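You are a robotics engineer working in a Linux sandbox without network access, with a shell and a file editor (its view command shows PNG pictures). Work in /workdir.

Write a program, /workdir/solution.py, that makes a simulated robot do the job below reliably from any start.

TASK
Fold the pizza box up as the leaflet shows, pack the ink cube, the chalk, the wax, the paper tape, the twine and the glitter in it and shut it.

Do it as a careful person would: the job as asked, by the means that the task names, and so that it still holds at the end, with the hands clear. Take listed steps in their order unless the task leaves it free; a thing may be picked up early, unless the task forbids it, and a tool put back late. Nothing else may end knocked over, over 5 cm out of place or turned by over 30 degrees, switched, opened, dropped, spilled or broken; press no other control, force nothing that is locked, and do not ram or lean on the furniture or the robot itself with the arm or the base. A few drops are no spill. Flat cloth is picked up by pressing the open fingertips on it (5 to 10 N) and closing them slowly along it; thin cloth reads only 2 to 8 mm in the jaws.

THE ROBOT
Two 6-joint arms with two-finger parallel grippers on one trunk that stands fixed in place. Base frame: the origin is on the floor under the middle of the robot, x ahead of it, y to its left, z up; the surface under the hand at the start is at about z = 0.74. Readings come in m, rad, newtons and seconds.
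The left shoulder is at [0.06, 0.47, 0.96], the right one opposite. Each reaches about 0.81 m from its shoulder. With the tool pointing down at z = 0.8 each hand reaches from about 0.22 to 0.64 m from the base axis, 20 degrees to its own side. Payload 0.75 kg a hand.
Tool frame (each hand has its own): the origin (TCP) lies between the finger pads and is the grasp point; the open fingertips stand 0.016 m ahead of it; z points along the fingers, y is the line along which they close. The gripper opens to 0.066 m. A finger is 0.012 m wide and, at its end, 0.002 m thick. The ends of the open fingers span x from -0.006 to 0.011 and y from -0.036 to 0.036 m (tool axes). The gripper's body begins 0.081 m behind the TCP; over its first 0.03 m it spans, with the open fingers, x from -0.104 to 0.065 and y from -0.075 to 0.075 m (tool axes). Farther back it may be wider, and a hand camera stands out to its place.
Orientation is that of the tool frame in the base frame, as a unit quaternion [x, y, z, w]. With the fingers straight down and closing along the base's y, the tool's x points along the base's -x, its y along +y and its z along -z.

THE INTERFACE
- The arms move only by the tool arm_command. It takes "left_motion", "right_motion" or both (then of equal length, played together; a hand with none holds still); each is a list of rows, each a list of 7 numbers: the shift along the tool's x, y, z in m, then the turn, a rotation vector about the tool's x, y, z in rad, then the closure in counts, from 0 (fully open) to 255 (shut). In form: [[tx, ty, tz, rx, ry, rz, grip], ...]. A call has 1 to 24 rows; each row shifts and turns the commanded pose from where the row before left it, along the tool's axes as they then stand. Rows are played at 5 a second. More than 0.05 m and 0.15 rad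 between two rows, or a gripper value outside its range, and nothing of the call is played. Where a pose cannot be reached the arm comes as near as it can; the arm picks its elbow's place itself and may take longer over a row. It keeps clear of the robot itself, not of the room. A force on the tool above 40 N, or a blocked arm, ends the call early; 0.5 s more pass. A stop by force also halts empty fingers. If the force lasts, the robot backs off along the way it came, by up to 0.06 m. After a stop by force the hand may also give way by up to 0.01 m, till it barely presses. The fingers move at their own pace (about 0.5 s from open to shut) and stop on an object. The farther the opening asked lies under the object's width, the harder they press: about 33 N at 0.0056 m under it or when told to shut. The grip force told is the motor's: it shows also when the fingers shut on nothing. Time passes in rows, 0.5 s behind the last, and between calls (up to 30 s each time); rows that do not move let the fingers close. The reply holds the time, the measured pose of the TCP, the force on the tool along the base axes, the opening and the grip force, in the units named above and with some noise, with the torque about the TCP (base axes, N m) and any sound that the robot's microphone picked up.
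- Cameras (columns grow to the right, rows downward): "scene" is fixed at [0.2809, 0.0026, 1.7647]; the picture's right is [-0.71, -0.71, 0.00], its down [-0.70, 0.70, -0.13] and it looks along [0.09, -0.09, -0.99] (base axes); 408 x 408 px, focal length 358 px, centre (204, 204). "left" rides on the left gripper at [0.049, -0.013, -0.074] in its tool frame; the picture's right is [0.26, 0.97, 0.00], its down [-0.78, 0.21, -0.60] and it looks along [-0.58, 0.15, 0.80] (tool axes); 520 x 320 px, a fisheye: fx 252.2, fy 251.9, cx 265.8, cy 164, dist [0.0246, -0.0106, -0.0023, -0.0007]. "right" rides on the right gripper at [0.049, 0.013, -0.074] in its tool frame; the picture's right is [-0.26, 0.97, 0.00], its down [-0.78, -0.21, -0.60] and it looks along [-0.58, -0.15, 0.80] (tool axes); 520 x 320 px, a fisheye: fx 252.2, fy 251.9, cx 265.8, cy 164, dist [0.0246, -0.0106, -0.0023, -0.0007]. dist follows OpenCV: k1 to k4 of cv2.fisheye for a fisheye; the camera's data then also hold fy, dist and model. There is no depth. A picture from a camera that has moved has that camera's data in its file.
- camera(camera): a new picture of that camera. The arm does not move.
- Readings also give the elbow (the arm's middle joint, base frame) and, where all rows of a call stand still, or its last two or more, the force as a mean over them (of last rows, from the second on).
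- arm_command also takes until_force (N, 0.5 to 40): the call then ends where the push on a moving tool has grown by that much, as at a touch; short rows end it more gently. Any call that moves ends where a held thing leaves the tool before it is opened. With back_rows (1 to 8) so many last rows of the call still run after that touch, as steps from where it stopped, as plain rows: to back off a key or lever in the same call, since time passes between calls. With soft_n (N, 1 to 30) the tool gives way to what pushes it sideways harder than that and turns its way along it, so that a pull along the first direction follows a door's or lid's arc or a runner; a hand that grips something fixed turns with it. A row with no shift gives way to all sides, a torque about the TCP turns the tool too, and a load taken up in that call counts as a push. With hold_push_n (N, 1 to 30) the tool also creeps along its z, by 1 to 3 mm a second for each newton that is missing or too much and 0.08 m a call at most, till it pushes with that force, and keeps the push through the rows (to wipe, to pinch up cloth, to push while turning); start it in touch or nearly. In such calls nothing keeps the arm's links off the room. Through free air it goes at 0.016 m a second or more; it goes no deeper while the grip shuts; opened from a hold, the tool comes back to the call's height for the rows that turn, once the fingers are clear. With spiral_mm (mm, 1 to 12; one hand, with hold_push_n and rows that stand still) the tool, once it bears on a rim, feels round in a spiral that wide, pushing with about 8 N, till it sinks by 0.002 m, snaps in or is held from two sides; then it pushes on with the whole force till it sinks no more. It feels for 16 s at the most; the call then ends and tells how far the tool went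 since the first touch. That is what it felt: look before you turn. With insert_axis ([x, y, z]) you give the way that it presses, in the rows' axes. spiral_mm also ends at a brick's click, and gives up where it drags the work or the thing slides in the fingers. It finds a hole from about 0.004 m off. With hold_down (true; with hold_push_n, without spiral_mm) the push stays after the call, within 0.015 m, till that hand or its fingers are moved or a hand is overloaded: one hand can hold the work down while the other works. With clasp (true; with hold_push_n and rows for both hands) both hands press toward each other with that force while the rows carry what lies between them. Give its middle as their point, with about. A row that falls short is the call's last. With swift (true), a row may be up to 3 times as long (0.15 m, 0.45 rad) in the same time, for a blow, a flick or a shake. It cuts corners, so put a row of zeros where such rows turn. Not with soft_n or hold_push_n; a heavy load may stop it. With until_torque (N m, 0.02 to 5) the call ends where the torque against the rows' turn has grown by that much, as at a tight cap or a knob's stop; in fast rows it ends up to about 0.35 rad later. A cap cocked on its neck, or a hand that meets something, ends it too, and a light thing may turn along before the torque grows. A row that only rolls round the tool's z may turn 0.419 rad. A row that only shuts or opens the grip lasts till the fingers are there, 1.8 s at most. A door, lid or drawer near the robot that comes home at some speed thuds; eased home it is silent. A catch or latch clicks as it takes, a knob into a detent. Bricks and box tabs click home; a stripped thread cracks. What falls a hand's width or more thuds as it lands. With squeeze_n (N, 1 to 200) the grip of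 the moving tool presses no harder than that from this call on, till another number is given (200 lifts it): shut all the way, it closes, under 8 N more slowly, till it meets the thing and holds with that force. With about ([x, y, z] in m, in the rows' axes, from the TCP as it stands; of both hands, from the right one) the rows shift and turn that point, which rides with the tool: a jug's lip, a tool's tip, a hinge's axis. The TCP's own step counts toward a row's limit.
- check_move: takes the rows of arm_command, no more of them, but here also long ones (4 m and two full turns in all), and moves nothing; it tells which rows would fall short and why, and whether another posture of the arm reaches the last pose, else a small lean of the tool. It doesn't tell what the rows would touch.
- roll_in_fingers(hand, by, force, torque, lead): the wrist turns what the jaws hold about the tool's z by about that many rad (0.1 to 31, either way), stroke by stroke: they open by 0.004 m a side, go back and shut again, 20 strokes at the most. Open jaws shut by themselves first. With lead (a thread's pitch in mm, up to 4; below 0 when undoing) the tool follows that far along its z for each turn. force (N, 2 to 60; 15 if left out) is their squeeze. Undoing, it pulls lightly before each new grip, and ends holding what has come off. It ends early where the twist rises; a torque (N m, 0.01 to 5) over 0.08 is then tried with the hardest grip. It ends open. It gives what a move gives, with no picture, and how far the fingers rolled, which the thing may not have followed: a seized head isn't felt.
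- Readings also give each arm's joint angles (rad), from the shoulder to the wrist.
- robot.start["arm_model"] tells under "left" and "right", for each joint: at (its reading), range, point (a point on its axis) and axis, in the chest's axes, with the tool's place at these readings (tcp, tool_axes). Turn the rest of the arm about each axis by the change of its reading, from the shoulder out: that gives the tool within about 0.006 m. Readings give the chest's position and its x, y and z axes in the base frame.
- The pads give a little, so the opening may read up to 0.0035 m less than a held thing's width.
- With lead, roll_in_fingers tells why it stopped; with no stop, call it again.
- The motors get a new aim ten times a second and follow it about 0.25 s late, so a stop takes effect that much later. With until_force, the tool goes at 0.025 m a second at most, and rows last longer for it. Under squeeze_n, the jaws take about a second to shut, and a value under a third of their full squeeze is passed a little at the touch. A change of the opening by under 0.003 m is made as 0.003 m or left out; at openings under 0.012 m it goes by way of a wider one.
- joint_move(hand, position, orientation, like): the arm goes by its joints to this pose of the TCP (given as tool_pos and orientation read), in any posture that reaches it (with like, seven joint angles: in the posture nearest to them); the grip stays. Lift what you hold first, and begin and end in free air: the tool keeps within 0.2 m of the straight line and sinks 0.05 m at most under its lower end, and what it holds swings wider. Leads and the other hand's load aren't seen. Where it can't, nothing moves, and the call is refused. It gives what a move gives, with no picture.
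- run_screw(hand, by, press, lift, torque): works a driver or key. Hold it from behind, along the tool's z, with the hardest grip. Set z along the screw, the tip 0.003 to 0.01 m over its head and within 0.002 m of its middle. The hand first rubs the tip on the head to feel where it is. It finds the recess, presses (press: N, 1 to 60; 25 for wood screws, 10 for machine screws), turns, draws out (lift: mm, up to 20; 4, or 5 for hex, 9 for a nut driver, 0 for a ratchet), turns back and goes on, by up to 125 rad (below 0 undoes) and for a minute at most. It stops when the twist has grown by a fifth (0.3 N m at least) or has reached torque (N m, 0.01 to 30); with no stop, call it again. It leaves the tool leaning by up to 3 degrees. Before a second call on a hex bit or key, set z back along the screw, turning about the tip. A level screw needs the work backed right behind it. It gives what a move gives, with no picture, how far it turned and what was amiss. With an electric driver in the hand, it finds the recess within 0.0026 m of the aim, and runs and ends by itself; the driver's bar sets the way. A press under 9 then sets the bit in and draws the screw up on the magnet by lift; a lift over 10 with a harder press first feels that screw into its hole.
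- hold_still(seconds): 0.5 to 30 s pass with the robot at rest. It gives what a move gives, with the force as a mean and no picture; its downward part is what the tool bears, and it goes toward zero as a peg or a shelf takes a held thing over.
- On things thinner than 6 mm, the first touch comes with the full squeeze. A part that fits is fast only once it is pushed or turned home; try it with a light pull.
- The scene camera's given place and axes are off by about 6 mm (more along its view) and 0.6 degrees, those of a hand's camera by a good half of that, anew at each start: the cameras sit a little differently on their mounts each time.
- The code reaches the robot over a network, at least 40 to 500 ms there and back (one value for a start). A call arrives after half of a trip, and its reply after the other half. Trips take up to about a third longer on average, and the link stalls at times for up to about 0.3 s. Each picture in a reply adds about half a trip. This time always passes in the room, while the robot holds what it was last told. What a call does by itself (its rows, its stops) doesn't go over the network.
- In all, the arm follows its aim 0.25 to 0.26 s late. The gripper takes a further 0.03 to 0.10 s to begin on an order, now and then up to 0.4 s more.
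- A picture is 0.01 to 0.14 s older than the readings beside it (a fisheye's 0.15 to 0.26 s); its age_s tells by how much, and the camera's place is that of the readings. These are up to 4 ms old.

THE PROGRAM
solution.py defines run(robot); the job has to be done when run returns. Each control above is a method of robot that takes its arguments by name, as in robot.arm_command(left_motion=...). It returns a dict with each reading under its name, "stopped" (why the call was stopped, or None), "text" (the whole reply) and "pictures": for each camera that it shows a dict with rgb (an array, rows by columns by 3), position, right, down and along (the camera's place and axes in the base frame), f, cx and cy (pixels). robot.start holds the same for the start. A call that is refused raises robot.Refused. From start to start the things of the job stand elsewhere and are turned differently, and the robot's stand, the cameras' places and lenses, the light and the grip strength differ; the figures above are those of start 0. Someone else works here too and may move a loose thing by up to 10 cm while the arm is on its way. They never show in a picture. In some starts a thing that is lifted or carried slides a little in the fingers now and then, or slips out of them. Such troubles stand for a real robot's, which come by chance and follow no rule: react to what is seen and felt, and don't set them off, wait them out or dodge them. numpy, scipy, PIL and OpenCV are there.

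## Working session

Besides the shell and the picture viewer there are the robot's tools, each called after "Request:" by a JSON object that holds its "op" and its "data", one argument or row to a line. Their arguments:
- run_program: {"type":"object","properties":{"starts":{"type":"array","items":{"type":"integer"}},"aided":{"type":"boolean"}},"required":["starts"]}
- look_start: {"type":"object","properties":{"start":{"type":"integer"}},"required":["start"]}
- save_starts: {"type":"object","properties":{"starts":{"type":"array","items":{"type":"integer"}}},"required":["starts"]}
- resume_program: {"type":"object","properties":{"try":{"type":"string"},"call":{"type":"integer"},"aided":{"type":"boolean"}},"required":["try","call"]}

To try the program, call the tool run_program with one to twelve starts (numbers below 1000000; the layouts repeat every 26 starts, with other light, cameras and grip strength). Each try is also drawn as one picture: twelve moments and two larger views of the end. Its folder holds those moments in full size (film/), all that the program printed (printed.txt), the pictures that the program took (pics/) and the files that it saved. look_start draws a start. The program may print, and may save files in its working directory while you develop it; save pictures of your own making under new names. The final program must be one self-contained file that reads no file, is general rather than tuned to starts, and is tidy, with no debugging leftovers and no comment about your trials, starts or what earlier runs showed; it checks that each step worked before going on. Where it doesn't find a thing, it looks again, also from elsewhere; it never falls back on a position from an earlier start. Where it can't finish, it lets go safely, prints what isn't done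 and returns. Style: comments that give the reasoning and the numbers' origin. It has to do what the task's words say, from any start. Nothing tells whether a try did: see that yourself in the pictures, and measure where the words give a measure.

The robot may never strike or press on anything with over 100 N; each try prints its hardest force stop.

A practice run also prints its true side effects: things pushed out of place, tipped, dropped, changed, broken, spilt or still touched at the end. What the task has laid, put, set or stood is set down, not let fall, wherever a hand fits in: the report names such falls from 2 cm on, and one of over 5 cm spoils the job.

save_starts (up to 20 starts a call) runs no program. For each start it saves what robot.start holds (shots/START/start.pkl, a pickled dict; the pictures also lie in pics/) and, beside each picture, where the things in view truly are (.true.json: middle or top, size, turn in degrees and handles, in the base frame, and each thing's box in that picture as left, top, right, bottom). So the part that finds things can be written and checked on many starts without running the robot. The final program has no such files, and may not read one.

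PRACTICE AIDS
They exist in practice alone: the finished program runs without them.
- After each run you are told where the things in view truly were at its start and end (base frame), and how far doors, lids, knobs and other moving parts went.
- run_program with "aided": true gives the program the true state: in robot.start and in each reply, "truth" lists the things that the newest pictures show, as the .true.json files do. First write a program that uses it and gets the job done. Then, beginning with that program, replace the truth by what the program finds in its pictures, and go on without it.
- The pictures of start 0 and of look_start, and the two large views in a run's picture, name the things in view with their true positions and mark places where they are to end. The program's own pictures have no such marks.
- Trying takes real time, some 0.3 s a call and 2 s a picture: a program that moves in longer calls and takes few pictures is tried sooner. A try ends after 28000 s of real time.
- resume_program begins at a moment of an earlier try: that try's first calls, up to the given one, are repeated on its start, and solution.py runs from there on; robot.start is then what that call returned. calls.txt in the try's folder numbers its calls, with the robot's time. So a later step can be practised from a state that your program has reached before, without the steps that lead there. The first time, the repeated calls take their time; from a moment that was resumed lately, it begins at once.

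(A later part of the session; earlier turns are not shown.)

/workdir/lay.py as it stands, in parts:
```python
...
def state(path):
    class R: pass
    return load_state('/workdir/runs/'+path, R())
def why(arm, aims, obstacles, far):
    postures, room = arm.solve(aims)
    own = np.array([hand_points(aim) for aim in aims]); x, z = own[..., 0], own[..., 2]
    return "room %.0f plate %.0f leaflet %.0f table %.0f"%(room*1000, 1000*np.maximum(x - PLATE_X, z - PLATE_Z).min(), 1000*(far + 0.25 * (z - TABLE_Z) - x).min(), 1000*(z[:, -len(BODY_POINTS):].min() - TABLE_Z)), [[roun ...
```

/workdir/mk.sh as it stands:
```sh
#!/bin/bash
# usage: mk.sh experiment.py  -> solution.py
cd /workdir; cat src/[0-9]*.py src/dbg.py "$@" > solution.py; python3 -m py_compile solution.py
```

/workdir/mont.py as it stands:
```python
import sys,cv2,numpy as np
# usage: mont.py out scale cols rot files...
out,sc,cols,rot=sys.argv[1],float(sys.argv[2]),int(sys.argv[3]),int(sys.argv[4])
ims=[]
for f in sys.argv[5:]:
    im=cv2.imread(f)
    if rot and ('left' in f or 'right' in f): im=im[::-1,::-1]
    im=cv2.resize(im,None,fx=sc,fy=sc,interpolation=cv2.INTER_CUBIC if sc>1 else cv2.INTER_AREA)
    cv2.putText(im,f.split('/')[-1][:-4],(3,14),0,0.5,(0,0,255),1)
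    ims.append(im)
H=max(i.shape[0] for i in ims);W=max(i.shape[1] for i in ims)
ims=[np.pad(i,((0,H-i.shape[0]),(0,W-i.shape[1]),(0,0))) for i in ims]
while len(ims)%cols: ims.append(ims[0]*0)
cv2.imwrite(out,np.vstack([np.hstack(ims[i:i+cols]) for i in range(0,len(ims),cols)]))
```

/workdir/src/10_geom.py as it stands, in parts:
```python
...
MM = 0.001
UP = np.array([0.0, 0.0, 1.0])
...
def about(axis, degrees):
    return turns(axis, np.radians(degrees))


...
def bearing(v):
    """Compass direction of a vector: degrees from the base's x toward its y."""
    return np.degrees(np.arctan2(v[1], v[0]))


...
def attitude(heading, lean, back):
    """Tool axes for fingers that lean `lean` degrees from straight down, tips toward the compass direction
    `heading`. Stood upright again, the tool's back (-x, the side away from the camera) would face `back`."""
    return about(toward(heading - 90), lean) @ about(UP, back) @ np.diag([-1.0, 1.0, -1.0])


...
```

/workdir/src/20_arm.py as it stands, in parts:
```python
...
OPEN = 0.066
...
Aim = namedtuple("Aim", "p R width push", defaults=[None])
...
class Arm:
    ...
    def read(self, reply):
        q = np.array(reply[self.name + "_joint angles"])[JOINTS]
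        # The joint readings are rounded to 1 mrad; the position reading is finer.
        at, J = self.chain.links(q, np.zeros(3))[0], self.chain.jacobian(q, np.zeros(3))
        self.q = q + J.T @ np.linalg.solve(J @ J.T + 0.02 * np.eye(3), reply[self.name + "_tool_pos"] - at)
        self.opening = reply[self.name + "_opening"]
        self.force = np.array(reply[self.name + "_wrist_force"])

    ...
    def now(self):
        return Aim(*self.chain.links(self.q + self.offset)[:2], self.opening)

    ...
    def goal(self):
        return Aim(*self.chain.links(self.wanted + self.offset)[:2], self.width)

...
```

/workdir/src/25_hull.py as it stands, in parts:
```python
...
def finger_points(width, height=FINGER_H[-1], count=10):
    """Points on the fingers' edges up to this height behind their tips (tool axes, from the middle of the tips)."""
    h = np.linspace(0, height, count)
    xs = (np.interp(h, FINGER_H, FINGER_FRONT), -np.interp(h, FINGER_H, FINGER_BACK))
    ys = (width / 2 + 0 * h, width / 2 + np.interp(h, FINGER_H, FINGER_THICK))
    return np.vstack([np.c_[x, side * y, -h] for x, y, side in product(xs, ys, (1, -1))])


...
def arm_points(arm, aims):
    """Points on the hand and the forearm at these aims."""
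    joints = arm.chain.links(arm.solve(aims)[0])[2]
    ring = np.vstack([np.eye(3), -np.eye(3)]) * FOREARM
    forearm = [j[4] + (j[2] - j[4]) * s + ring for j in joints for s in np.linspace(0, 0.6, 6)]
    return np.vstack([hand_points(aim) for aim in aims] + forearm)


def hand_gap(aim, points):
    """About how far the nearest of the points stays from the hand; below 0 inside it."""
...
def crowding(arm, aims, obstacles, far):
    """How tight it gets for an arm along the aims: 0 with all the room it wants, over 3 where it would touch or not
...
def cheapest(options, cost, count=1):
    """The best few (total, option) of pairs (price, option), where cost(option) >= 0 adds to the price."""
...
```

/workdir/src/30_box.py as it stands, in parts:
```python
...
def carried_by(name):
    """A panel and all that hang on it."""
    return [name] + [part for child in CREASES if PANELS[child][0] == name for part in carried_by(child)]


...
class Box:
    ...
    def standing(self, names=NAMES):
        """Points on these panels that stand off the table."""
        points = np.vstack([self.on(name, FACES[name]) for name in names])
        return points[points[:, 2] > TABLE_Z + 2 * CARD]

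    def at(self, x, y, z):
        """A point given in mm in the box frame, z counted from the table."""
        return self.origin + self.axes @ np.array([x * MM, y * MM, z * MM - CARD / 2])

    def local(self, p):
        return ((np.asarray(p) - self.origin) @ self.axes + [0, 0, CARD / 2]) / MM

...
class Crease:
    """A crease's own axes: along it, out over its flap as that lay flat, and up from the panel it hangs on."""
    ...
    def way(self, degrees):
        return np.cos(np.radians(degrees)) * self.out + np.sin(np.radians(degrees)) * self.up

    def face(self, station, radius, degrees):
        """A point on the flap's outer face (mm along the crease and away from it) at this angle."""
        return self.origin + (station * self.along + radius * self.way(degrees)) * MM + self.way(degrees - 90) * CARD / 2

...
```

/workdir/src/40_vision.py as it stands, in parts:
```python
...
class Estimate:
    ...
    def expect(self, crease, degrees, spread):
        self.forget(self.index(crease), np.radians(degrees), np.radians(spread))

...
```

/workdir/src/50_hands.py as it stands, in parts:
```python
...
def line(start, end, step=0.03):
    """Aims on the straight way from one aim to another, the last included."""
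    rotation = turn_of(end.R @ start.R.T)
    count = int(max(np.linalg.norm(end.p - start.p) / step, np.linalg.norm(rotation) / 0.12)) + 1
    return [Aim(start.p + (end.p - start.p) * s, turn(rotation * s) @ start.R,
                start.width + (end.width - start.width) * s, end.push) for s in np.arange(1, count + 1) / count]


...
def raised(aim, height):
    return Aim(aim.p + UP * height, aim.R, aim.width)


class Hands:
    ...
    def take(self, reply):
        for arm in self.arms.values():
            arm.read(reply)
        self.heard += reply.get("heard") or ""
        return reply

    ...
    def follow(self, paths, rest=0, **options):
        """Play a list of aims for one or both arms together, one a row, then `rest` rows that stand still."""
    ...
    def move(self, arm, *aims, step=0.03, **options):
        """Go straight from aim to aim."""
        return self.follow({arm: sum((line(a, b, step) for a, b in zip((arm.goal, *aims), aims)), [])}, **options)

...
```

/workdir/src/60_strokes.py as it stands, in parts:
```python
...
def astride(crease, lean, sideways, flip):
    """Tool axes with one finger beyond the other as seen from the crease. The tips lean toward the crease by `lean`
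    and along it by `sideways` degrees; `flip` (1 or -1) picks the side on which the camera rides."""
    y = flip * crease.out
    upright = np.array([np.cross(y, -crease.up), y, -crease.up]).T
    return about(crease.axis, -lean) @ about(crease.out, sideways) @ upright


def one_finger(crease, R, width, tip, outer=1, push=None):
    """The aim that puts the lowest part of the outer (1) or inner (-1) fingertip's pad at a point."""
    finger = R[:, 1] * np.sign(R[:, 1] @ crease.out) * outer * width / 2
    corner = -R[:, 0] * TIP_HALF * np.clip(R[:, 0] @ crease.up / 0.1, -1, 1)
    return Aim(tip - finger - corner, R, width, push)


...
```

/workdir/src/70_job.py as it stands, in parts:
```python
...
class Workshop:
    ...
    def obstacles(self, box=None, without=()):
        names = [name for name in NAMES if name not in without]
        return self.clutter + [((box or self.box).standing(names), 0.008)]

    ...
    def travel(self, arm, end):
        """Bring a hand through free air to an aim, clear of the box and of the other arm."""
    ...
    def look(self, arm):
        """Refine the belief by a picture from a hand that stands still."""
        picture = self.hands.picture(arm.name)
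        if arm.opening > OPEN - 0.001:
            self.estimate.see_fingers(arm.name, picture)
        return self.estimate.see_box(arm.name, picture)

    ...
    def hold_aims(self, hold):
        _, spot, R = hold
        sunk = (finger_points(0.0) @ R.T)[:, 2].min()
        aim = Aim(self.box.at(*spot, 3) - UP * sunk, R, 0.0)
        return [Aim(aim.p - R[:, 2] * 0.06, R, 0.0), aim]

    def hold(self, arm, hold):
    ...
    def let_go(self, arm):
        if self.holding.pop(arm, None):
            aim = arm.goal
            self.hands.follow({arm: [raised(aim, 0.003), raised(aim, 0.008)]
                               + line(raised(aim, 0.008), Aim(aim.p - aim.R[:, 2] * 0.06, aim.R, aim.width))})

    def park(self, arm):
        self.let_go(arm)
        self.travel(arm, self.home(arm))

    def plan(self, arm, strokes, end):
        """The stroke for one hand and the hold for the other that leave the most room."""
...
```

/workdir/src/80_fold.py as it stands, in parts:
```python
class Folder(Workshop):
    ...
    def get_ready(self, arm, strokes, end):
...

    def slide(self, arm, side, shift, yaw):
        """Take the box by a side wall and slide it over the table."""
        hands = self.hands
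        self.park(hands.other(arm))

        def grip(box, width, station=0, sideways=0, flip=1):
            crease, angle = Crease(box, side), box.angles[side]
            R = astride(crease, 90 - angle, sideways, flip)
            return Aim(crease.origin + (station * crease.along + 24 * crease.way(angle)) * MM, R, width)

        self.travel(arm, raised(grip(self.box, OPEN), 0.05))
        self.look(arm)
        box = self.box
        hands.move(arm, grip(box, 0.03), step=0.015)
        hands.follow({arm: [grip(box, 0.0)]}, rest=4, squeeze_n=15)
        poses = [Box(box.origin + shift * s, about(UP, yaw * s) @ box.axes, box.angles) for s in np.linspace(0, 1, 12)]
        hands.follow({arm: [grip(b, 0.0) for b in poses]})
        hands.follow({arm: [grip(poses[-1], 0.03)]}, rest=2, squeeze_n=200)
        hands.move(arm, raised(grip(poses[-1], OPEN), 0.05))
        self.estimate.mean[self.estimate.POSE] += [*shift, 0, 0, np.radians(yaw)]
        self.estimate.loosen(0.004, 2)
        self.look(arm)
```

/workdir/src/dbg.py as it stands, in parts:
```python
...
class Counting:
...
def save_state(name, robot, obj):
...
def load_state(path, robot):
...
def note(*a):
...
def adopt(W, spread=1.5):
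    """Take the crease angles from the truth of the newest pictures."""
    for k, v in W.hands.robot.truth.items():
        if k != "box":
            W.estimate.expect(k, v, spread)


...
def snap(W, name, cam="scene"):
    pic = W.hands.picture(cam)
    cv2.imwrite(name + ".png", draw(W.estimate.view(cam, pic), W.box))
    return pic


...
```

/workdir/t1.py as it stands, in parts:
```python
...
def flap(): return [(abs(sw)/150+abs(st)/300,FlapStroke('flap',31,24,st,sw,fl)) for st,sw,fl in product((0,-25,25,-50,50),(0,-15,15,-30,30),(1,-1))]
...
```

Request:
{"op": "resume_program", "data": {
  "try": "060_start0",
  "call": 209,
  "aided": true
}}

```text
start 0: the program ran to its end; ended at 747 s after 90 calls; force stops 0; side effects: kit box lid is still touched; picture: runs/061_start0/film.png
truly, at the start (base frame, m): pizza box middle [0.36, -0.014, 0.741], turned -94.0 degrees; ink cube middle [0.562, 0.249, 0.757], turned 103.0 degrees; pizza box inside top [0.361, -0.014, 0.743], turned -94.0 degrees; chalk middle [0.491, 0.226, 0.757], turned 108.0 degrees; wax middle [0.42, 0.203, 0.757], turned 113.0 degrees; paper tape middle [0.436, -0.245, 0.757], turned 116.0 degrees; twine middle [0.372, -0.283, 0.757], turned 121.0 degrees; glitter middle [0.307, -0.321, 0.757], turned 126.0 degrees; pizza box right side middle [0.353, -0.12, 0.741], turned to 0.0 degrees (shut 90.0, open 0.0); pizza box right back ear middle [0.441, -0.125, 0.741], turned to 0.0 degrees (shut 90.0, open 0.0); second narrow board middle [0.372, -0.283, 0.744], turned 121.0 degrees; pizza box right front ear middle [0.263, -0.114, 0.741], turned to 0.0 degrees (shut 90.0, open 0.0); pizza box right lid wing middle [0.528, -0.121, 0.741], turned to 0.0 degrees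 (shut 90.0, open 0.0); pizza box back wall middle [0.448, -0.02, 0.741], turned to -0.0 degrees (shut 90.0, open 0.0); pizza box left side middle [0.366, 0.092, 0.741], turned to 0.0 degrees (shut 90.0, open 0.0); pizza box left front ear middle [0.277, 0.097, 0.741], turned to 0.0 degrees (shut 90.0, open 0.0)
truly, at the end (base frame, m): pizza box middle [0.295, -0.012, 0.742], turned -103.0 degrees; ink cube middle [0.562, 0.249, 0.757], turned 103.0 degrees; chalk middle [0.491, 0.226, 0.757], turned 108.0 degrees; wax middle [0.42, 0.203, 0.757], turned 113.0 degrees; paper tape middle [0.436, -0.245, 0.757], turned 116.0 degrees; twine middle [0.372, -0.283, 0.757], turned 121.0 degrees; glitter middle [0.307, -0.321, 0.757], turned 126.0 degrees; pizza box back wall middle [0.381, -0.032, 0.741], turned to -0.2 degrees (shut 90.0, open 0.0); pizza box right back ear middle [0.346, -0.09, 0.761], turned to 85.5 degrees (shut 90.0, open 0.0); pizza box lid middle [0.463, -0.05, 0.741], turned to 0.3 degrees (shut 90.0, open 0.0); pizza box lid flap middle [0.523, -0.064, 0.757], turned to 97.9 degrees (shut 90.0, open 0.0); pizza box right lid wing middle [0.447, -0.13, 0.756], turned to 93.5 degrees (shut 90.0, open 0.0); pizza box left back ear middle [0.375, 0.036, 0.761], turned to 85.7 degrees (shut 90.0, open 0.0); pizza box left lid wing middle [0.483, 0.028, 0.756], turned to 96.2 degrees (shut 90.0, open 0.0); pizza box right side middle [0.276, -0.097, 0.761], turned to 89.1 degrees (shut 90.0, open 0.0); pizza box left side middle [0.314, 0.072, 0.761], turned to 89.1 degrees (shut 90.0, open 0.0)
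truly, parts that move: pizza box right side turns from 90 (shut) to 0 (open) degrees: 0 at the start, 0 to 89.5 on the way, 89.1 at the end; pizza box right back ear turns from 90 (shut) to 0 (open) degrees: 0 at the start, 0 to 85.7 on the way, 85.5 at the end; pizza box right front ear turns from 90 (shut) to 0 (open) degrees: 0 at the start, 0 to 90 on the way, 89.5 at the end; pizza box right lid wing turns from 90 (shut) to 0 (open) degrees: 0 at the start, 0 to 165.8 on the way, 93.5 at the end; pizza box back wall turns from 90 (shut) to 0 (open) degrees: -0 at the start, -0.3 to 0.2 on the way, -0.2 at the end; pizza box left side turns from 90 (shut) to 0 (open) degrees: 0 at the start, 0 to 89.5 on the way, 89.1 at the end; pizza box left front ear turns from 90 (shut) to 0 (open) degrees: 0 at the start, 0 to 90 on the way, 89.5 at the end; pizza box wall top turns from 90 (shut) to 0 (open) degrees: 50.1 at the start, 50.1 to 92.6 on the way, 91.8 at the end
[219] slid [292.5 -22.6 742.6] -4.6 | T: front=89 top=92 inner=87 side+=89 fe+=90 be+=86 fe-=90 be-=86 [292. -22.  -5.   0.]
checkpoint slid call 219
plan wing+ 0.62 {'name': 'wing+', 'length': 31, 'radius': 23.0, 'station': 164, 'sideways': -15, 'flip': -1, 'touches': ['wing+']} (np.float64(164.0), np.float64(-32.5))
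[227] edge 5.2 26.0 [ 1.2 16.5 -5.3] [ 2.9 -8.9 17.7] | T: side+=89 be+=86 wing+=2 side-=89 be-=86 [294. -21.  -6.   0.]
[235] set 7.9 | T: side+=89 be+=86 wing+=4 side-=89 be-=86 [296. -20.  -8.   0.]
[237] flap wing+ asked 145.0 got 157.5 24.4 | T: side+=89 be+=86 wing+=157 side-=89 be-=86 [300. -17. -10.   0.]
[238] flap wing+ asked 152.5 got 161.6 23.5 | T: side+=89 be+=86 wing+=162 side-=89 be-=86 [300. -17. -10.   0.]
[239] flap wing+ asked 155.9 got 162.8 23.6 | T: side+=89 be+=86 wing+=163 side-=89 be-=86 [300. -17. -10.   0.]
[242] rest | T: side+=89 be+=86 wing+=96 be-=86 [300. -17. -10.   0.]
checkpoint wing+ call 242
plan wing- 1.01 {'name': 'wing-', 'length': 31, 'radius': 24.0, 'station': 184, 'sideways': 0, 'flip': 1, 'touches': ['wing-']} (np.float64(184.0), np.float64(17.5))
[251] edge 2.0 25.7 [ -3.8 -16.9  -5.9] [ 6.8  7.6 21.3] | T: be+=86 wing+=96 be-=86 [297. -18.  -9.   0.]
[261] set 9.2 | T: be+=86 wing+=96 be-=86 wing-=8 [298. -20.  -8.   0.]
[263] flap wing- asked 145.0 got 149.9 25.4 | T: be+=86 wing+=96 side-=89 be-=86 wing-=146 [299. -21.  -7.   0.]
[264] flap wing- asked 160.1 got 166.6 25.6 | T: be+=86 wing+=96 side-=89 be-=86 wing-=164 [299. -21.  -7.   0.]
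[267] rest | T: side+=89 be+=86 wing+=96 be-=86 wing-=94 [299. -21.  -7.   0.]
checkpoint wing- call 267
plan flap 0.75 {'name': 'flap', 'length': 31, 'radius': 22.0, 'station': -25, 'sideways': 30, 'flip': 1, 'touches': ['flap']} (np.int64(122), np.int64(-25))
[278] edge -1.5 23.4 [26.5  2.6  3. ] [-11.9  -0.6  23.1] | T: side+=89 be+=86 wing+=96 side-=89 be-=86 wing-=94 [297. -16. -10.   0.]
[294] set 7.4 | T: flap=10 side+=89 be+=86 wing+=96 side-=89 be-=86 wing-=94 [295. -12. -13.   0.]
[296] flap flap asked 155.0 got 176.5 32.4 | T: flap=172 side+=89 be+=86 wing+=96 side-=89 be-=86 wing-=94 [295. -12. -13.   0.]
[299] rest | T: flap=98 side+=89 be+=86 wing+=96 side-=89 be-=86 wing-=94 [295. -12. -13.   0.]
checkpoint flap call 299
```

```bash
cd /workdir && cat >> src/60_strokes.py <<'E'


class BackStroke:
    """Raises the back wall, with the lid in line with it, by pinching a wing. The wing turns between the pads."""

    name, touches = "back", carried_by("back")
    STATION, HEIGHT, OVERLAP = 178, 21, 9          # mm: the pivot on the blank and off the lid, the tips beyond it

    def __init__(self, wing, lean, flip):
        self.wing, self.lean, self.flip = wing, lean, flip

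    def aim(self, box, degrees, width=0.0):
        bent = box.bent({"back": degrees})
        crease = Crease(bent, self.wing)
        pivot = crease.origin + (self.STATION * crease.along + self.HEIGHT * crease.way(bent.angles[self.wing])) * MM
        R = astride(Crease(box.bent({"back": 0}), self.wing), 0, 0, self.flip)
        R = about(Crease(box, "back").axis, np.interp(degrees, [0, 90], [self.lean, 48])) @ R
        return Aim(pivot + R[:, 2] * self.OVERLAP * MM, R, width)

    def hold_spots(self):
        side = -1 if self.wing[-1] == "+" else 1
        return [(abs(x - 10) / 300 + y / 300, "floor", (x, side * y)) for x in (-10, 10, 30) for y in (0, 20)]

    def outline(self, box, end):
        start = self.aim(box, box.angles["back"], 0.03)
        return [raised(start._replace(width=OPEN), 0.04), start] + [self.aim(box, a) for a in np.linspace(30, end, 4)]


class LidStroke:
    """Pushes the lid shut from behind with one finger. The back wall comes upright first."""

    name, touches = "lid", carried_by("back")
    LENGTH, DEPTH = 129, 18                        # mm: the lid, and the fingertip below its edge

    def __init__(self, station, sideways, flip):
        self.station, self.sideways, self.flip = station, sideways, flip

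    def aim(self, box, wall, bend, force=0.0, off=0.0):
        crease, total = Crease(box, "back"), wall + bend
        edge = Crease(box.bent({"back": wall}), "lid").face(self.station, self.LENGTH, bend)
        inward = crease.way(max(total, 90) + 90)
        tip = edge - self.DEPTH * MM * crease.way(max(total, 84)) - off * inward
        R = astride(crease, np.interp(total, [90, 150], [6, 0]), self.sideways, self.flip)
        return one_finger(crease, R, np.interp(total, [125, 160], [OPEN, 0]), tip, push=force * inward)

    def outline(self, box, end):
        start = self.aim(box, box.angles["back"], box.angles["lid"], off=0.015)
        return [raised(start, 0.04), start] + [self.aim(box, 90, a) for a in np.linspace(0, end, 4)]
E
python3 - <<'E'
p='/workdir/src/80_fold.py'; s=open(p).read()
s=s.replace("""    def slide(""","""    def raise_back(self, arm, end=98):
        hands, wing = self.hands, "wing+" if arm.side > 0 else "wing-"
        strokes = [(lean / 200, BackStroke(wing, lean, flip)) for lean, flip in product((0, 15, 30), (1, -1))]
        stroke = self.get_ready(arm, strokes, end)
        box = self.box
        start = box.angles["back"]
        hands.follow({arm: line(arm.goal, stroke.aim(box, start, 0.03), 0.015) + [stroke.aim(box, start)]}, rest=4, squeeze_n=10)
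        for part in np.array_split(np.linspace(start, end, 32), 4):
            hands.follow({arm: [stroke.aim(box, a) for a in part]})
            note("back", part[-1], (arm.now.p - arm.goal.p) * 1000, arm.force, self)
        hands.take(hands.robot.hold_still(seconds=2))
        hands.follow({arm: [stroke.aim(box, a) for a in np.linspace(end, 55, 12)] + [stroke.aim(box, 55, 0.03)]}, rest=2, squeeze_n=200)
        hands.move(arm, Aim(arm.goal.p - 0.05 * arm.goal.R[:, 2], arm.goal.R, 0.03))
        self.estimate.expect("back", 53, 5)

    def flank_aims(self, arm, point, inward, options):
        \"\"\"Ways to lay the flank of the shut fingers across the top of a wall, from outside. Fingertips would dig in.\"\"\"
        aims = []
        for lean, swerve, roll in options:
            heading = bearing(inward) + swerve
            R = attitude(heading, lean, heading + roll)
            flank = finger_points(0.0, 0.015, 2)[1::2] @ R.T
            aims.append(((60 - lean) / 100 + abs(swerve) / 300, Aim(point - flank[np.argmin(flank @ (UP + 0.3 * inward))], R, 0.0)))
        return aims

    def shut_lid(self, arm):
        hands, other, box = self.hands, self.hands.other(arm), self.box
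        strokes = [(abs(sideways) / 150 + abs(station) / 300, LidStroke(station, sideways, flip))
                   for station, sideways, flip in product((0, -20, 20), (0, -15, 15, -30, 30), (1, -1))]
        still = self.obstacles(without=LidStroke.touches)
        (total, stroke), = cheapest(strokes, lambda s: crowding(arm, s.outline(box, 80), still, self.far))
        inward = -other.side * box.axes[:, 1]
        swept = np.vstack([box.bent({"back": 90, "lid": a}).standing(LidStroke.touches) for a in (0, 15, 30, 45)])
        busy = self.clutter + [(swept, 0.008), (arm_points(arm, stroke.outline(box, 45)), 0.02)]
        options = self.flank_aims(other, box.at(-25, other.side * 85, 40.5), inward, product((50, 55, 60), (-30, -15, 0, 15, 30), (90, -90)))
        (more, hold), = cheapest(options, lambda a: crowding(other, [a, raised(a, 0.02)], busy, self.far))
        print(total, vars(stroke), more, box.local(hold.p))
        self.let_go(other)
        self.travel(other, raised(hold, 0.02))
        hands.follow({other: line(other.goal, hold, 0.004) + [hold._replace(push=f * (0.2 * inward - UP)) for f in (3, 6, 9)]})
        self.travel(arm, stroke.outline(box, 80)[0])
        self.look(arm)
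        box = self.box
        note("before", box.angles["back"], box.angles["lid"], self)
        start = box.angles["back"], box.angles["lid"]
        hands.move(arm, stroke.aim(box, *start, off=0.015), step=0.015)
        hands.move(arm, stroke.aim(box, *start), step=0.005)
        for a, b in ((start, (90, 0)), ((90, 0), (90, 25)), ((90, 25), (90, 45))):
            hands.follow({arm: [stroke.aim(box, *node, 1.5) for node in np.linspace(a, b, 9)[1:]]})
            note("lid", b, (arm.now.p - arm.goal.p) * 1000, arm.force, self)
        hands.follow({other: [hold, raised(hold, 0.004)] + line(raised(hold, 0.004), Aim(hold.p - 0.08 * hold.R[:, 2], hold.R, 0.0))})
        note("let go", self)
        save_state("half", hands.robot, self)
        for a, b in zip((45, 60, 70, 75, 80, 85), (60, 70, 75, 80, 85, 90)):
            hands.follow({arm: [stroke.aim(box, 90, x, 1.5) for x in np.linspace(a, b, 5)[1:]]})
            note("lid", b, (arm.now.p - arm.goal.p) * 1000, arm.force, self)
        for f in (4, 8, 12):
            hands.follow({arm: [stroke.aim(box, 90, 90, f)] * 2}, rest=1)
            note("press", f, (arm.now.p - arm.goal.p) * 1000, arm.force, self)
        hands.move(arm, stroke.aim(box, 90, 90), raised(stroke.aim(box, 90, 90), 0.1), step=0.01)
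        self.estimate.expect("back", 88, 3); self.estimate.expect("lid", 88, 3)

    def slide(""")
open(p,'w').write(s)
E
cat > ex/g2.py <<'E'
def run(robot):
    robot = Counting(robot)
    W = load_state("/workdir/runs/061_start0/flap.pkl", robot); H = W.hands
    W.raise_back(H.right)
    snap(W, "back", "right"); note("rest", W); adopt(W)
    W.park(H.right); W.park(H.left)
    snap(W, "backs", "scene"); note("rest", W); adopt(W)
    save_state("back", robot, W)
    W.shut_lid(H.right)
    snap(W, "shut", "right"); note("rest", W)
    H.take(robot.hold_still(seconds=10))
    snap(W, "shut2", "right"); note("rest", W)
E
./mk.sh ex/g2.py
```

```text
(no output)
```

Request:
{"op": "resume_program", "data": {
  "try": "061_start0",
  "call": 299,
  "aided": true
}}

```text
start 0: the program crashed; ended at 790 s after 15 calls; force stops 1, the hardest at 42 N; side effects: kit box right dust is still touched; picture: runs/062_start0/film.png
truly, at the start (base frame, m): pizza box middle [0.36, -0.014, 0.741], turned -94.0 degrees; ink cube middle [0.562, 0.249, 0.757], turned 103.0 degrees; pizza box inside top [0.361, -0.014, 0.743], turned -94.0 degrees; chalk middle [0.491, 0.226, 0.757], turned 108.0 degrees; wax middle [0.42, 0.203, 0.757], turned 113.0 degrees; paper tape middle [0.436, -0.245, 0.757], turned 116.0 degrees; twine middle [0.372, -0.283, 0.757], turned 121.0 degrees; glitter middle [0.307, -0.321, 0.757], turned 126.0 degrees; pizza box right side middle [0.353, -0.12, 0.741], turned to 0.0 degrees (shut 90.0, open 0.0); pizza box right back ear middle [0.441, -0.125, 0.741], turned to 0.0 degrees (shut 90.0, open 0.0); second narrow board middle [0.372, -0.283, 0.744], turned 121.0 degrees; pizza box right front ear middle [0.263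, -0.114, 0.741], turned to 0.0 degrees (shut 90.0, open 0.0); pizza box right lid wing middle [0.528, -0.121, 0.741], turned to 0.0 degrees (shut 90.0, open 0.0); pizza box back wall middle [0.448, -0.02, 0.741], turned to -0.0 degrees (shut 90.0, open 0.0); pizza box left side middle [0.366, 0.092, 0.741], turned to 0.0 degrees (shut 90.0, open 0.0); pizza box left front ear middle [0.277, 0.097, 0.741], turned to 0.0 degrees (shut 90.0, open 0.0)
truly, at the end (base frame, m): pizza box middle [0.29, -0.009, 0.741], turned -103.0 degrees; ink cube middle [0.562, 0.249, 0.757], turned 103.0 degrees; pizza box inside top [0.292, -0.009, 0.743], turned -103.0 degrees; chalk middle [0.491, 0.226, 0.757], turned 108.0 degrees; wax middle [0.42, 0.203, 0.757], turned 113.0 degrees; paper tape middle [0.436, -0.245, 0.757], turned 116.0 degrees; twine middle [0.372, -0.283, 0.757], turned 121.0 degrees; glitter middle [0.307, -0.321, 0.757], turned 126.0 degrees; pizza box right lid wing middle [0.376, -0.112, 0.841], turned to 89.8 degrees (shut 90.0, open 0.0); pizza box back wall middle [0.367, -0.026, 0.758], turned to 58.9 degrees (shut 90.0, open 0.0); pizza box left back ear middle [0.369, 0.04, 0.761], turned to 86.6 degrees (shut 90.0, open 0.0); pizza box left side middle [0.309, 0.076, 0.761], turned to 89.1 degrees (shut 90.0, open 0.0); pizza box inner wall middle [0.229, 0.005, 0.761], turned to 88.1 degrees (shut 90.0, open 0.0); pizza box lid middle [0.405, -0.034, 0.832], turned to 4.5 degrees (shut 90.0, open 0.0); pizza box wall top middle [0.225, 0.006, 0.781], turned to 90.9 degrees (shut 90.0, open 0.0); pizza box front wall middle [0.222, 0.006, 0.761], turned to 89.2 degrees (shut 90.0, open 0.0)
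truly, parts that move: pizza box right side turns from 90 (shut) to 0 (open) degrees: 0 at the start, 0 to 89.5 on the way, 89.1 at the end; pizza box right back ear turns from 90 (shut) to 0 (open) degrees: 0 at the start, 0 to 85.6 on the way, 85.5 at the end; pizza box right front ear turns from 90 (shut) to 0 (open) degrees: 0 at the start, 0 to 89.5 on the way, 89.5 at the end; pizza box right lid wing turns from 90 (shut) to 0 (open) degrees: 0 at the start, 0 to 165.8 on the way, 89.8 at the end; pizza box back wall turns from 90 (shut) to 0 (open) degrees: -0 at the start, -0.3 to 84.3 on the way, 58.9 at the end; pizza box left side turns from 90 (shut) to 0 (open) degrees: 0 at the start, 0 to 89.5 on the way, 89.1 at the end; pizza box left front ear turns from 90 (shut) to 0 (open) degrees: 0 at the start, 0 to 89.5 on the way, 89.5 at the end; pizza box wall top turns from 90 (shut) to 0 (open) degrees: 91.8 at the start, 90.9 to 91.8 on the way, 90.9 at the end
plan back 1.78 {'wing': 'wing-', 'lean': 0, 'flip': -1} (10, 20)
[309] back 21.1 [-1.2 -1.4 -1.3] [11.6 12.1 -6.2] | T: front=89 top=91 inner=88 back=16 lid=7 side+=89 be+=86 wing-=90 [296. -12. -13.   0.]
[310] back 46.7 [ 1.  -2.4  0.2] [ 9.1 11.5 -7.5] | T: front=89 top=91 inner=88 back=40 lid=7 side+=89 be+=86 wing-=89 [295. -12. -13.   0.]
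[311] back 72.4 [ 3.4 -2.6  3.7] [ 6.6  9.7 -3.5] | T: front=89 top=91 inner=88 back=64 lid=7 side+=89 be+=87 wing-=88 [295. -12. -13.   0.]
[312] back 98.0 [ 4.7 -0.9  7.5] [ 2.4 -0.6 10. ] | T: front=89 top=91 inner=88 back=84 lid=13 side+=89 be+=89 wing-=90 [295. -12. -13.   0.]
   !! call 314 arm_command stopped: stopped in row 11 (left hand): the force on the tool passed its limit at 42 N (the readings are from after the stop); the commanded pose is now the measured one
Traceback (most recent call last):
  File "solution.py", line 1595, in run
    W.raise_back(H.right)
    ~~~~~~~~~~~~^^^^^^^^^
  File "solution.py", line 1387, in raise_back
    hands.follow({arm: [stroke.aim(box, a) for a in np.linspace(end, 55, 12)] + [stroke.aim(box, 55, 0.03)]}, rest=2, squeeze_n=200)
    ~~~~~~~~~~~~^^^^^^^^^^^^^^^^^^^^^^^^^^^^^^^^^^^^^^^^^^^^^^^^^^^^^^^^^^^^^^^^^^^^^^^^^^^^^^^^^^^^^^^^^^^^^^^^^^^^^^^^^^^^^^^^^^^^
  File "solution.py", line 813, in follow
    raise (Slipped if "left the tool" in why else Failed)(f"the move was stopped: {why}")
devsol.Failed: the move was stopped: stopped in row 11 (left hand): the force on the tool passed its limit at 42 N (the readings are from after the stop); the commanded pose is now the measured one
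```

```bash
cd /workdir && ls runs/062_start0/film runs/062_start0/pics; python3 mont.py v/m.png 1.0 3 0 runs/062_start0/film/0[5-9]*.png runs/062_start0/film/11*.png
```

```text
runs/062_start0/film:
00_515s.png
01_550s.png
02_550s.png
03_580s.png
04_611s.png
05_648s.png
06_648s.png
07_684s.png
08_726s.png
09_769s.png
10_769s.png
11_790s.png

runs/062_start0/pics:
353_right.json
353_right.png
358_left.json
358_left.png
362_right.json
362_right.png
```

View /workdir/runs/062_start0/film.png

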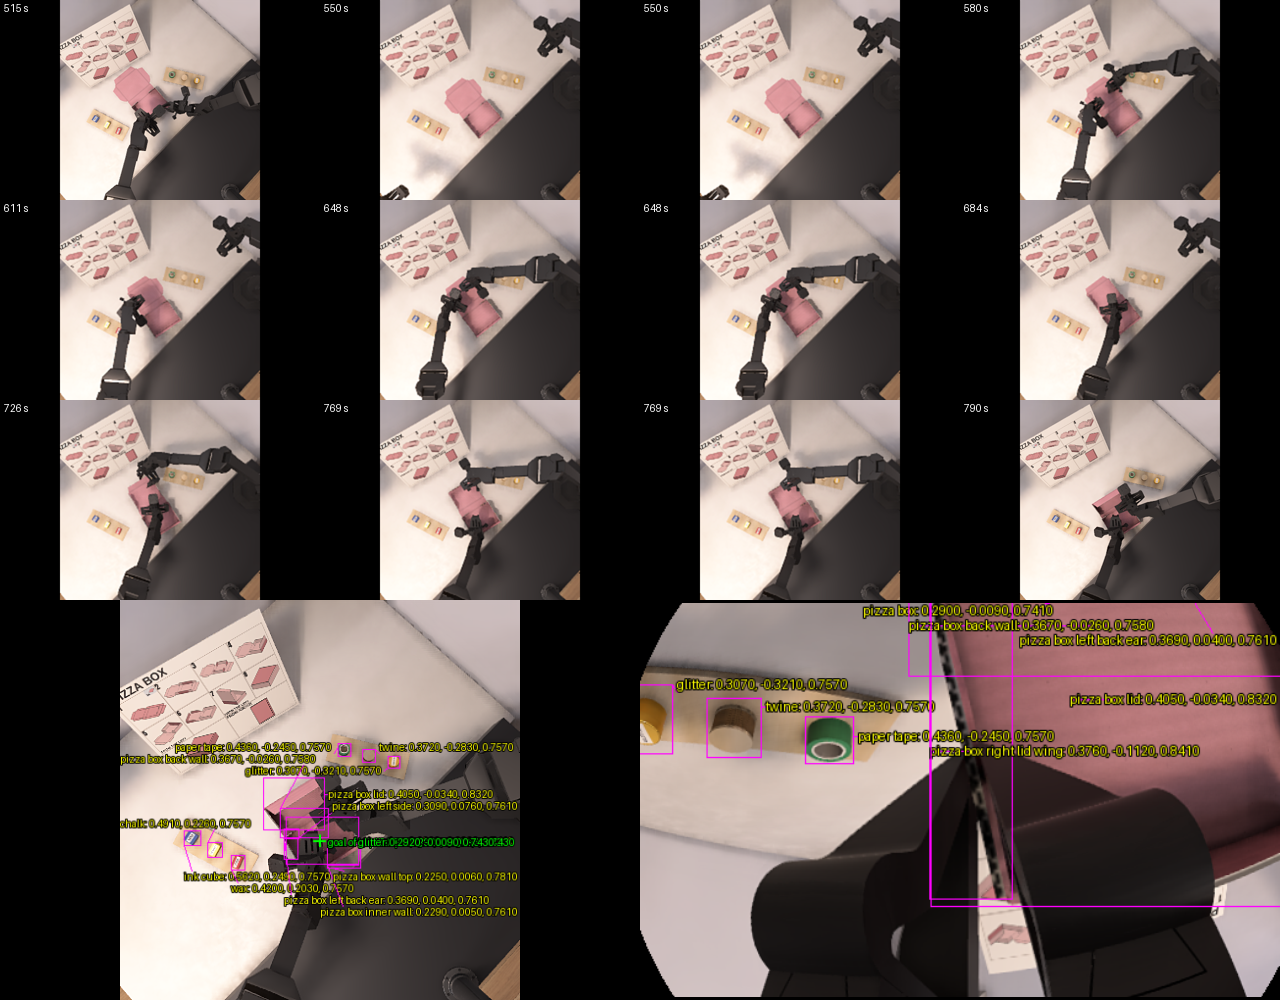

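```bash
cd /workdir && cat > t2.py <<'E'
from lay import *
W=state('061_start0/flap.pkl'); H=W.hands
arm,other=H.right,H.left
W.holding={}
for lean,flip in product((0,15,30),(1,-1)):
    s=BackStroke('wing-',lean,flip)
    print(lean,flip,round(crowding(arm,s.outline(W.box,98),W.obstacles(without=s.touches),W.far),2),why(arm,s.outline(W.box,98),W.obstacles(without=s.touches),W.far))
strokes = [(lean / 200, BackStroke('wing-', lean, flip)) for lean, flip in product((0, 15, 30), (1, -1))]
t,s,h=W.plan(arm,strokes,98); print(t,vars(s),h)
aims=W.hold_aims(h)
print(why(other,aims,W.obstacles()+[(arm_points(arm,[s.aim(W.box,a)]),0) for a in range(0,100,10)],W.far))
E
python3 t2.py
```

```text
0 1 9.8 ('room 28 plate -11 leaflet 146 table 86', [[40, 40, 40, 40, 26, -1], [40, 38, 40, 40, 40, 40], [40, 40, 40, 40, 40, 40], [40, 40, 40, 40, 40, 40]])
0 -1 0.0 ('room 26 plate 32 leaflet 96 table 103', [[40, 40, 40, 40, 40, 34], [40, 38, 40, 40, 40, 40], [40, 40, 40, 40, 40, 40], [40, 40, 40, 40, 40, 40]])
15 1 9.8 ('room 36 plate -11 leaflet 171 table 86', [[40, 40, 40, 40, 23, -1], [40, 38, 40, 40, 40, 40], [40, 40, 40, 40, 40, 40], [40, 39, 40, 40, 40, 40]])
15 -1 0.0 ('room 35 plate 32 leaflet 133 table 84', [[40, 40, 40, 40, 40, 34], [40, 38, 40, 40, 40, 40], [40, 40, 40, 40, 40, 40], [40, 40, 40, 40, 40, 40]])
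30 1 9.8 ('room 38 plate -11 leaflet 178 table 51', [[40, 40, 40, 40, 18, -1], [34, 38, 40, 40, 40, 40], [40, 40, 40, 40, 40, 40], [37, 8, 32, 40, 40, 40]])
30 -1 0.0 ('room 38 plate 32 leaflet 173 table 61', [[40, 40, 40, 40, 40, 34], [34, 38, 40, 40, 40, 40], [40, 40, 40, 40, 40, 40], [40, 25, 40, 40, 40, 40]])
1.7800234663675842 {'wing': 'wing-', 'lean': 0, 'flip': -1} ('floor', (10, 20), array([[-0.7, -0.6,  0.4],
       [-0.7,  0.6, -0.4],
       [-0. , -0.5, -0.8]]))
('room 9 plate 8 leaflet 309 table 44', [[7, 19], [40, 40], [40, 40], [30, 7], [40, 40], [40, 40], [40, 40], [40, 40], [40, 40], [40, 40], [37, 30], [17, 17], [10, 3], [11, 11]])
```

```bash
cd /workdir && python3 - <<'E'
p='/workdir/src/60_strokes.py'; s=open(p).read()
s=s.replace("""[(abs(x - 10) / 300 + y / 300, "floor", (x, side * y)) for x in (-10, 10, 30) for y in (0, 20)]""","""[(abs(x - 10) / 300 + y / 300, "floor", (x, side * y)) for x in (-20, 0, 20) for y in (20, 35, 50)]""")
open(p,'w').write(s)
p='/workdir/src/80_fold.py'; s=open(p).read()
s=s.replace("""[stroke.aim(box, 55, 0.03)]}, rest=2, squeeze_n=200)
        hands.move(arm, Aim(arm.goal.p - 0.05 * arm.goal.R[:, 2], arm.goal.R, 0.03))""","""[stroke.aim(box, 55, 0.03)]}, rest=2)
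        hands.move(arm, Aim(arm.goal.p - 0.05 * arm.goal.R[:, 2], arm.goal.R, 0.03), squeeze_n=200)""")
s=s.replace("def raise_back(self, arm, end=98)","def raise_back(self, arm, end=95)")
open(p,'w').write(s)
E
python3 t2.py | tail -5; ./mk.sh ex/g2.py
```

```text
30 -1 0.0 ('room 38 plate 32 leaflet 173 table 61', [[40, 40, 40, 40, 40, 34], [34, 38, 40, 40, 40, 40], [40, 40, 40, 40, 40, 40], [40, 25, 40, 40, 40, 40]])
0.9519644970955665 {'wing': 'wing-', 'lean': 0, 'flip': -1} ('floor', (-20, 35), array([[-0.9, -0.4,  0.2],
       [-0.4,  0.8, -0.3],
       [-0. , -0.4, -0.9]]))
('room 15 plate 23 leaflet 290 table 63', [[22, 17], [40, 40], [40, 40], [21, 5], [40, 40], [40, 40], [40, 40], [40, 40], [40, 40], [40, 40], [40, 40], [28, 28], [11, 13], [13, 6]])
```

```bash
cd /workdir && cat > t2.py <<'E'
from lay import *
W=state('061_start0/flap.pkl'); H=W.hands
arm,other=H.right,H.left
W.holding={}
box=W.box
for st in (150,160,170,178):
  for lean in (25,30,35,40,48):
    out=[]
    for flip in (1,-1):
        bent=box.bent({'back':95})
        crease=Crease(bent,'wing-')
        pivot = crease.origin + (st * crease.along + 22 * crease.way(94)) * MM
        R = about(Crease(box, "back").axis,lean)@astride(Crease(box, 'wing-'), 0, 0, flip)
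        a=Aim(pivot+R[:,2]*0.009,R,0.003)
        out.append([round(1000*hand_gap(a,bent.standing([n]))) for n in ('flap','lid')])
    print(st,lean,out)
E
python3 t2.py
```

```text
150 25 [[-1, 5], [-1, 11]]
150 30 [[-1, 9], [-2, 10]]
150 35 [[3, 11], [4, 11]]
150 40 [[6, 9], [10, 9]]
150 48 [[12, 10], [18, 10]]
160 25 [[-10, 11], [-10, 11]]
160 30 [[-4, 10], [-7, 10]]
160 35 [[2, 11], [-1, 11]]
160 40 [[9, 10], [5, 10]]
160 48 [[18, 10], [14, 10]]
170 25 [[-12, 11], [-13, 11]]
170 30 [[-7, 10], [-11, 10]]
170 35 [[-1, 11], [-5, 11]]
170 40 [[4, 10], [0, 10]]
170 48 [[15, 10], [9, 10]]
178 25 [[-12, 11], [-12, 11]]
178 30 [[-7, 11], [-11, 11]]
178 35 [[-1, 10], [-8, 10]]
178 40 [[4, 10], [-2, 10]]
178 48 [[14, 9], [6, 9]]
```

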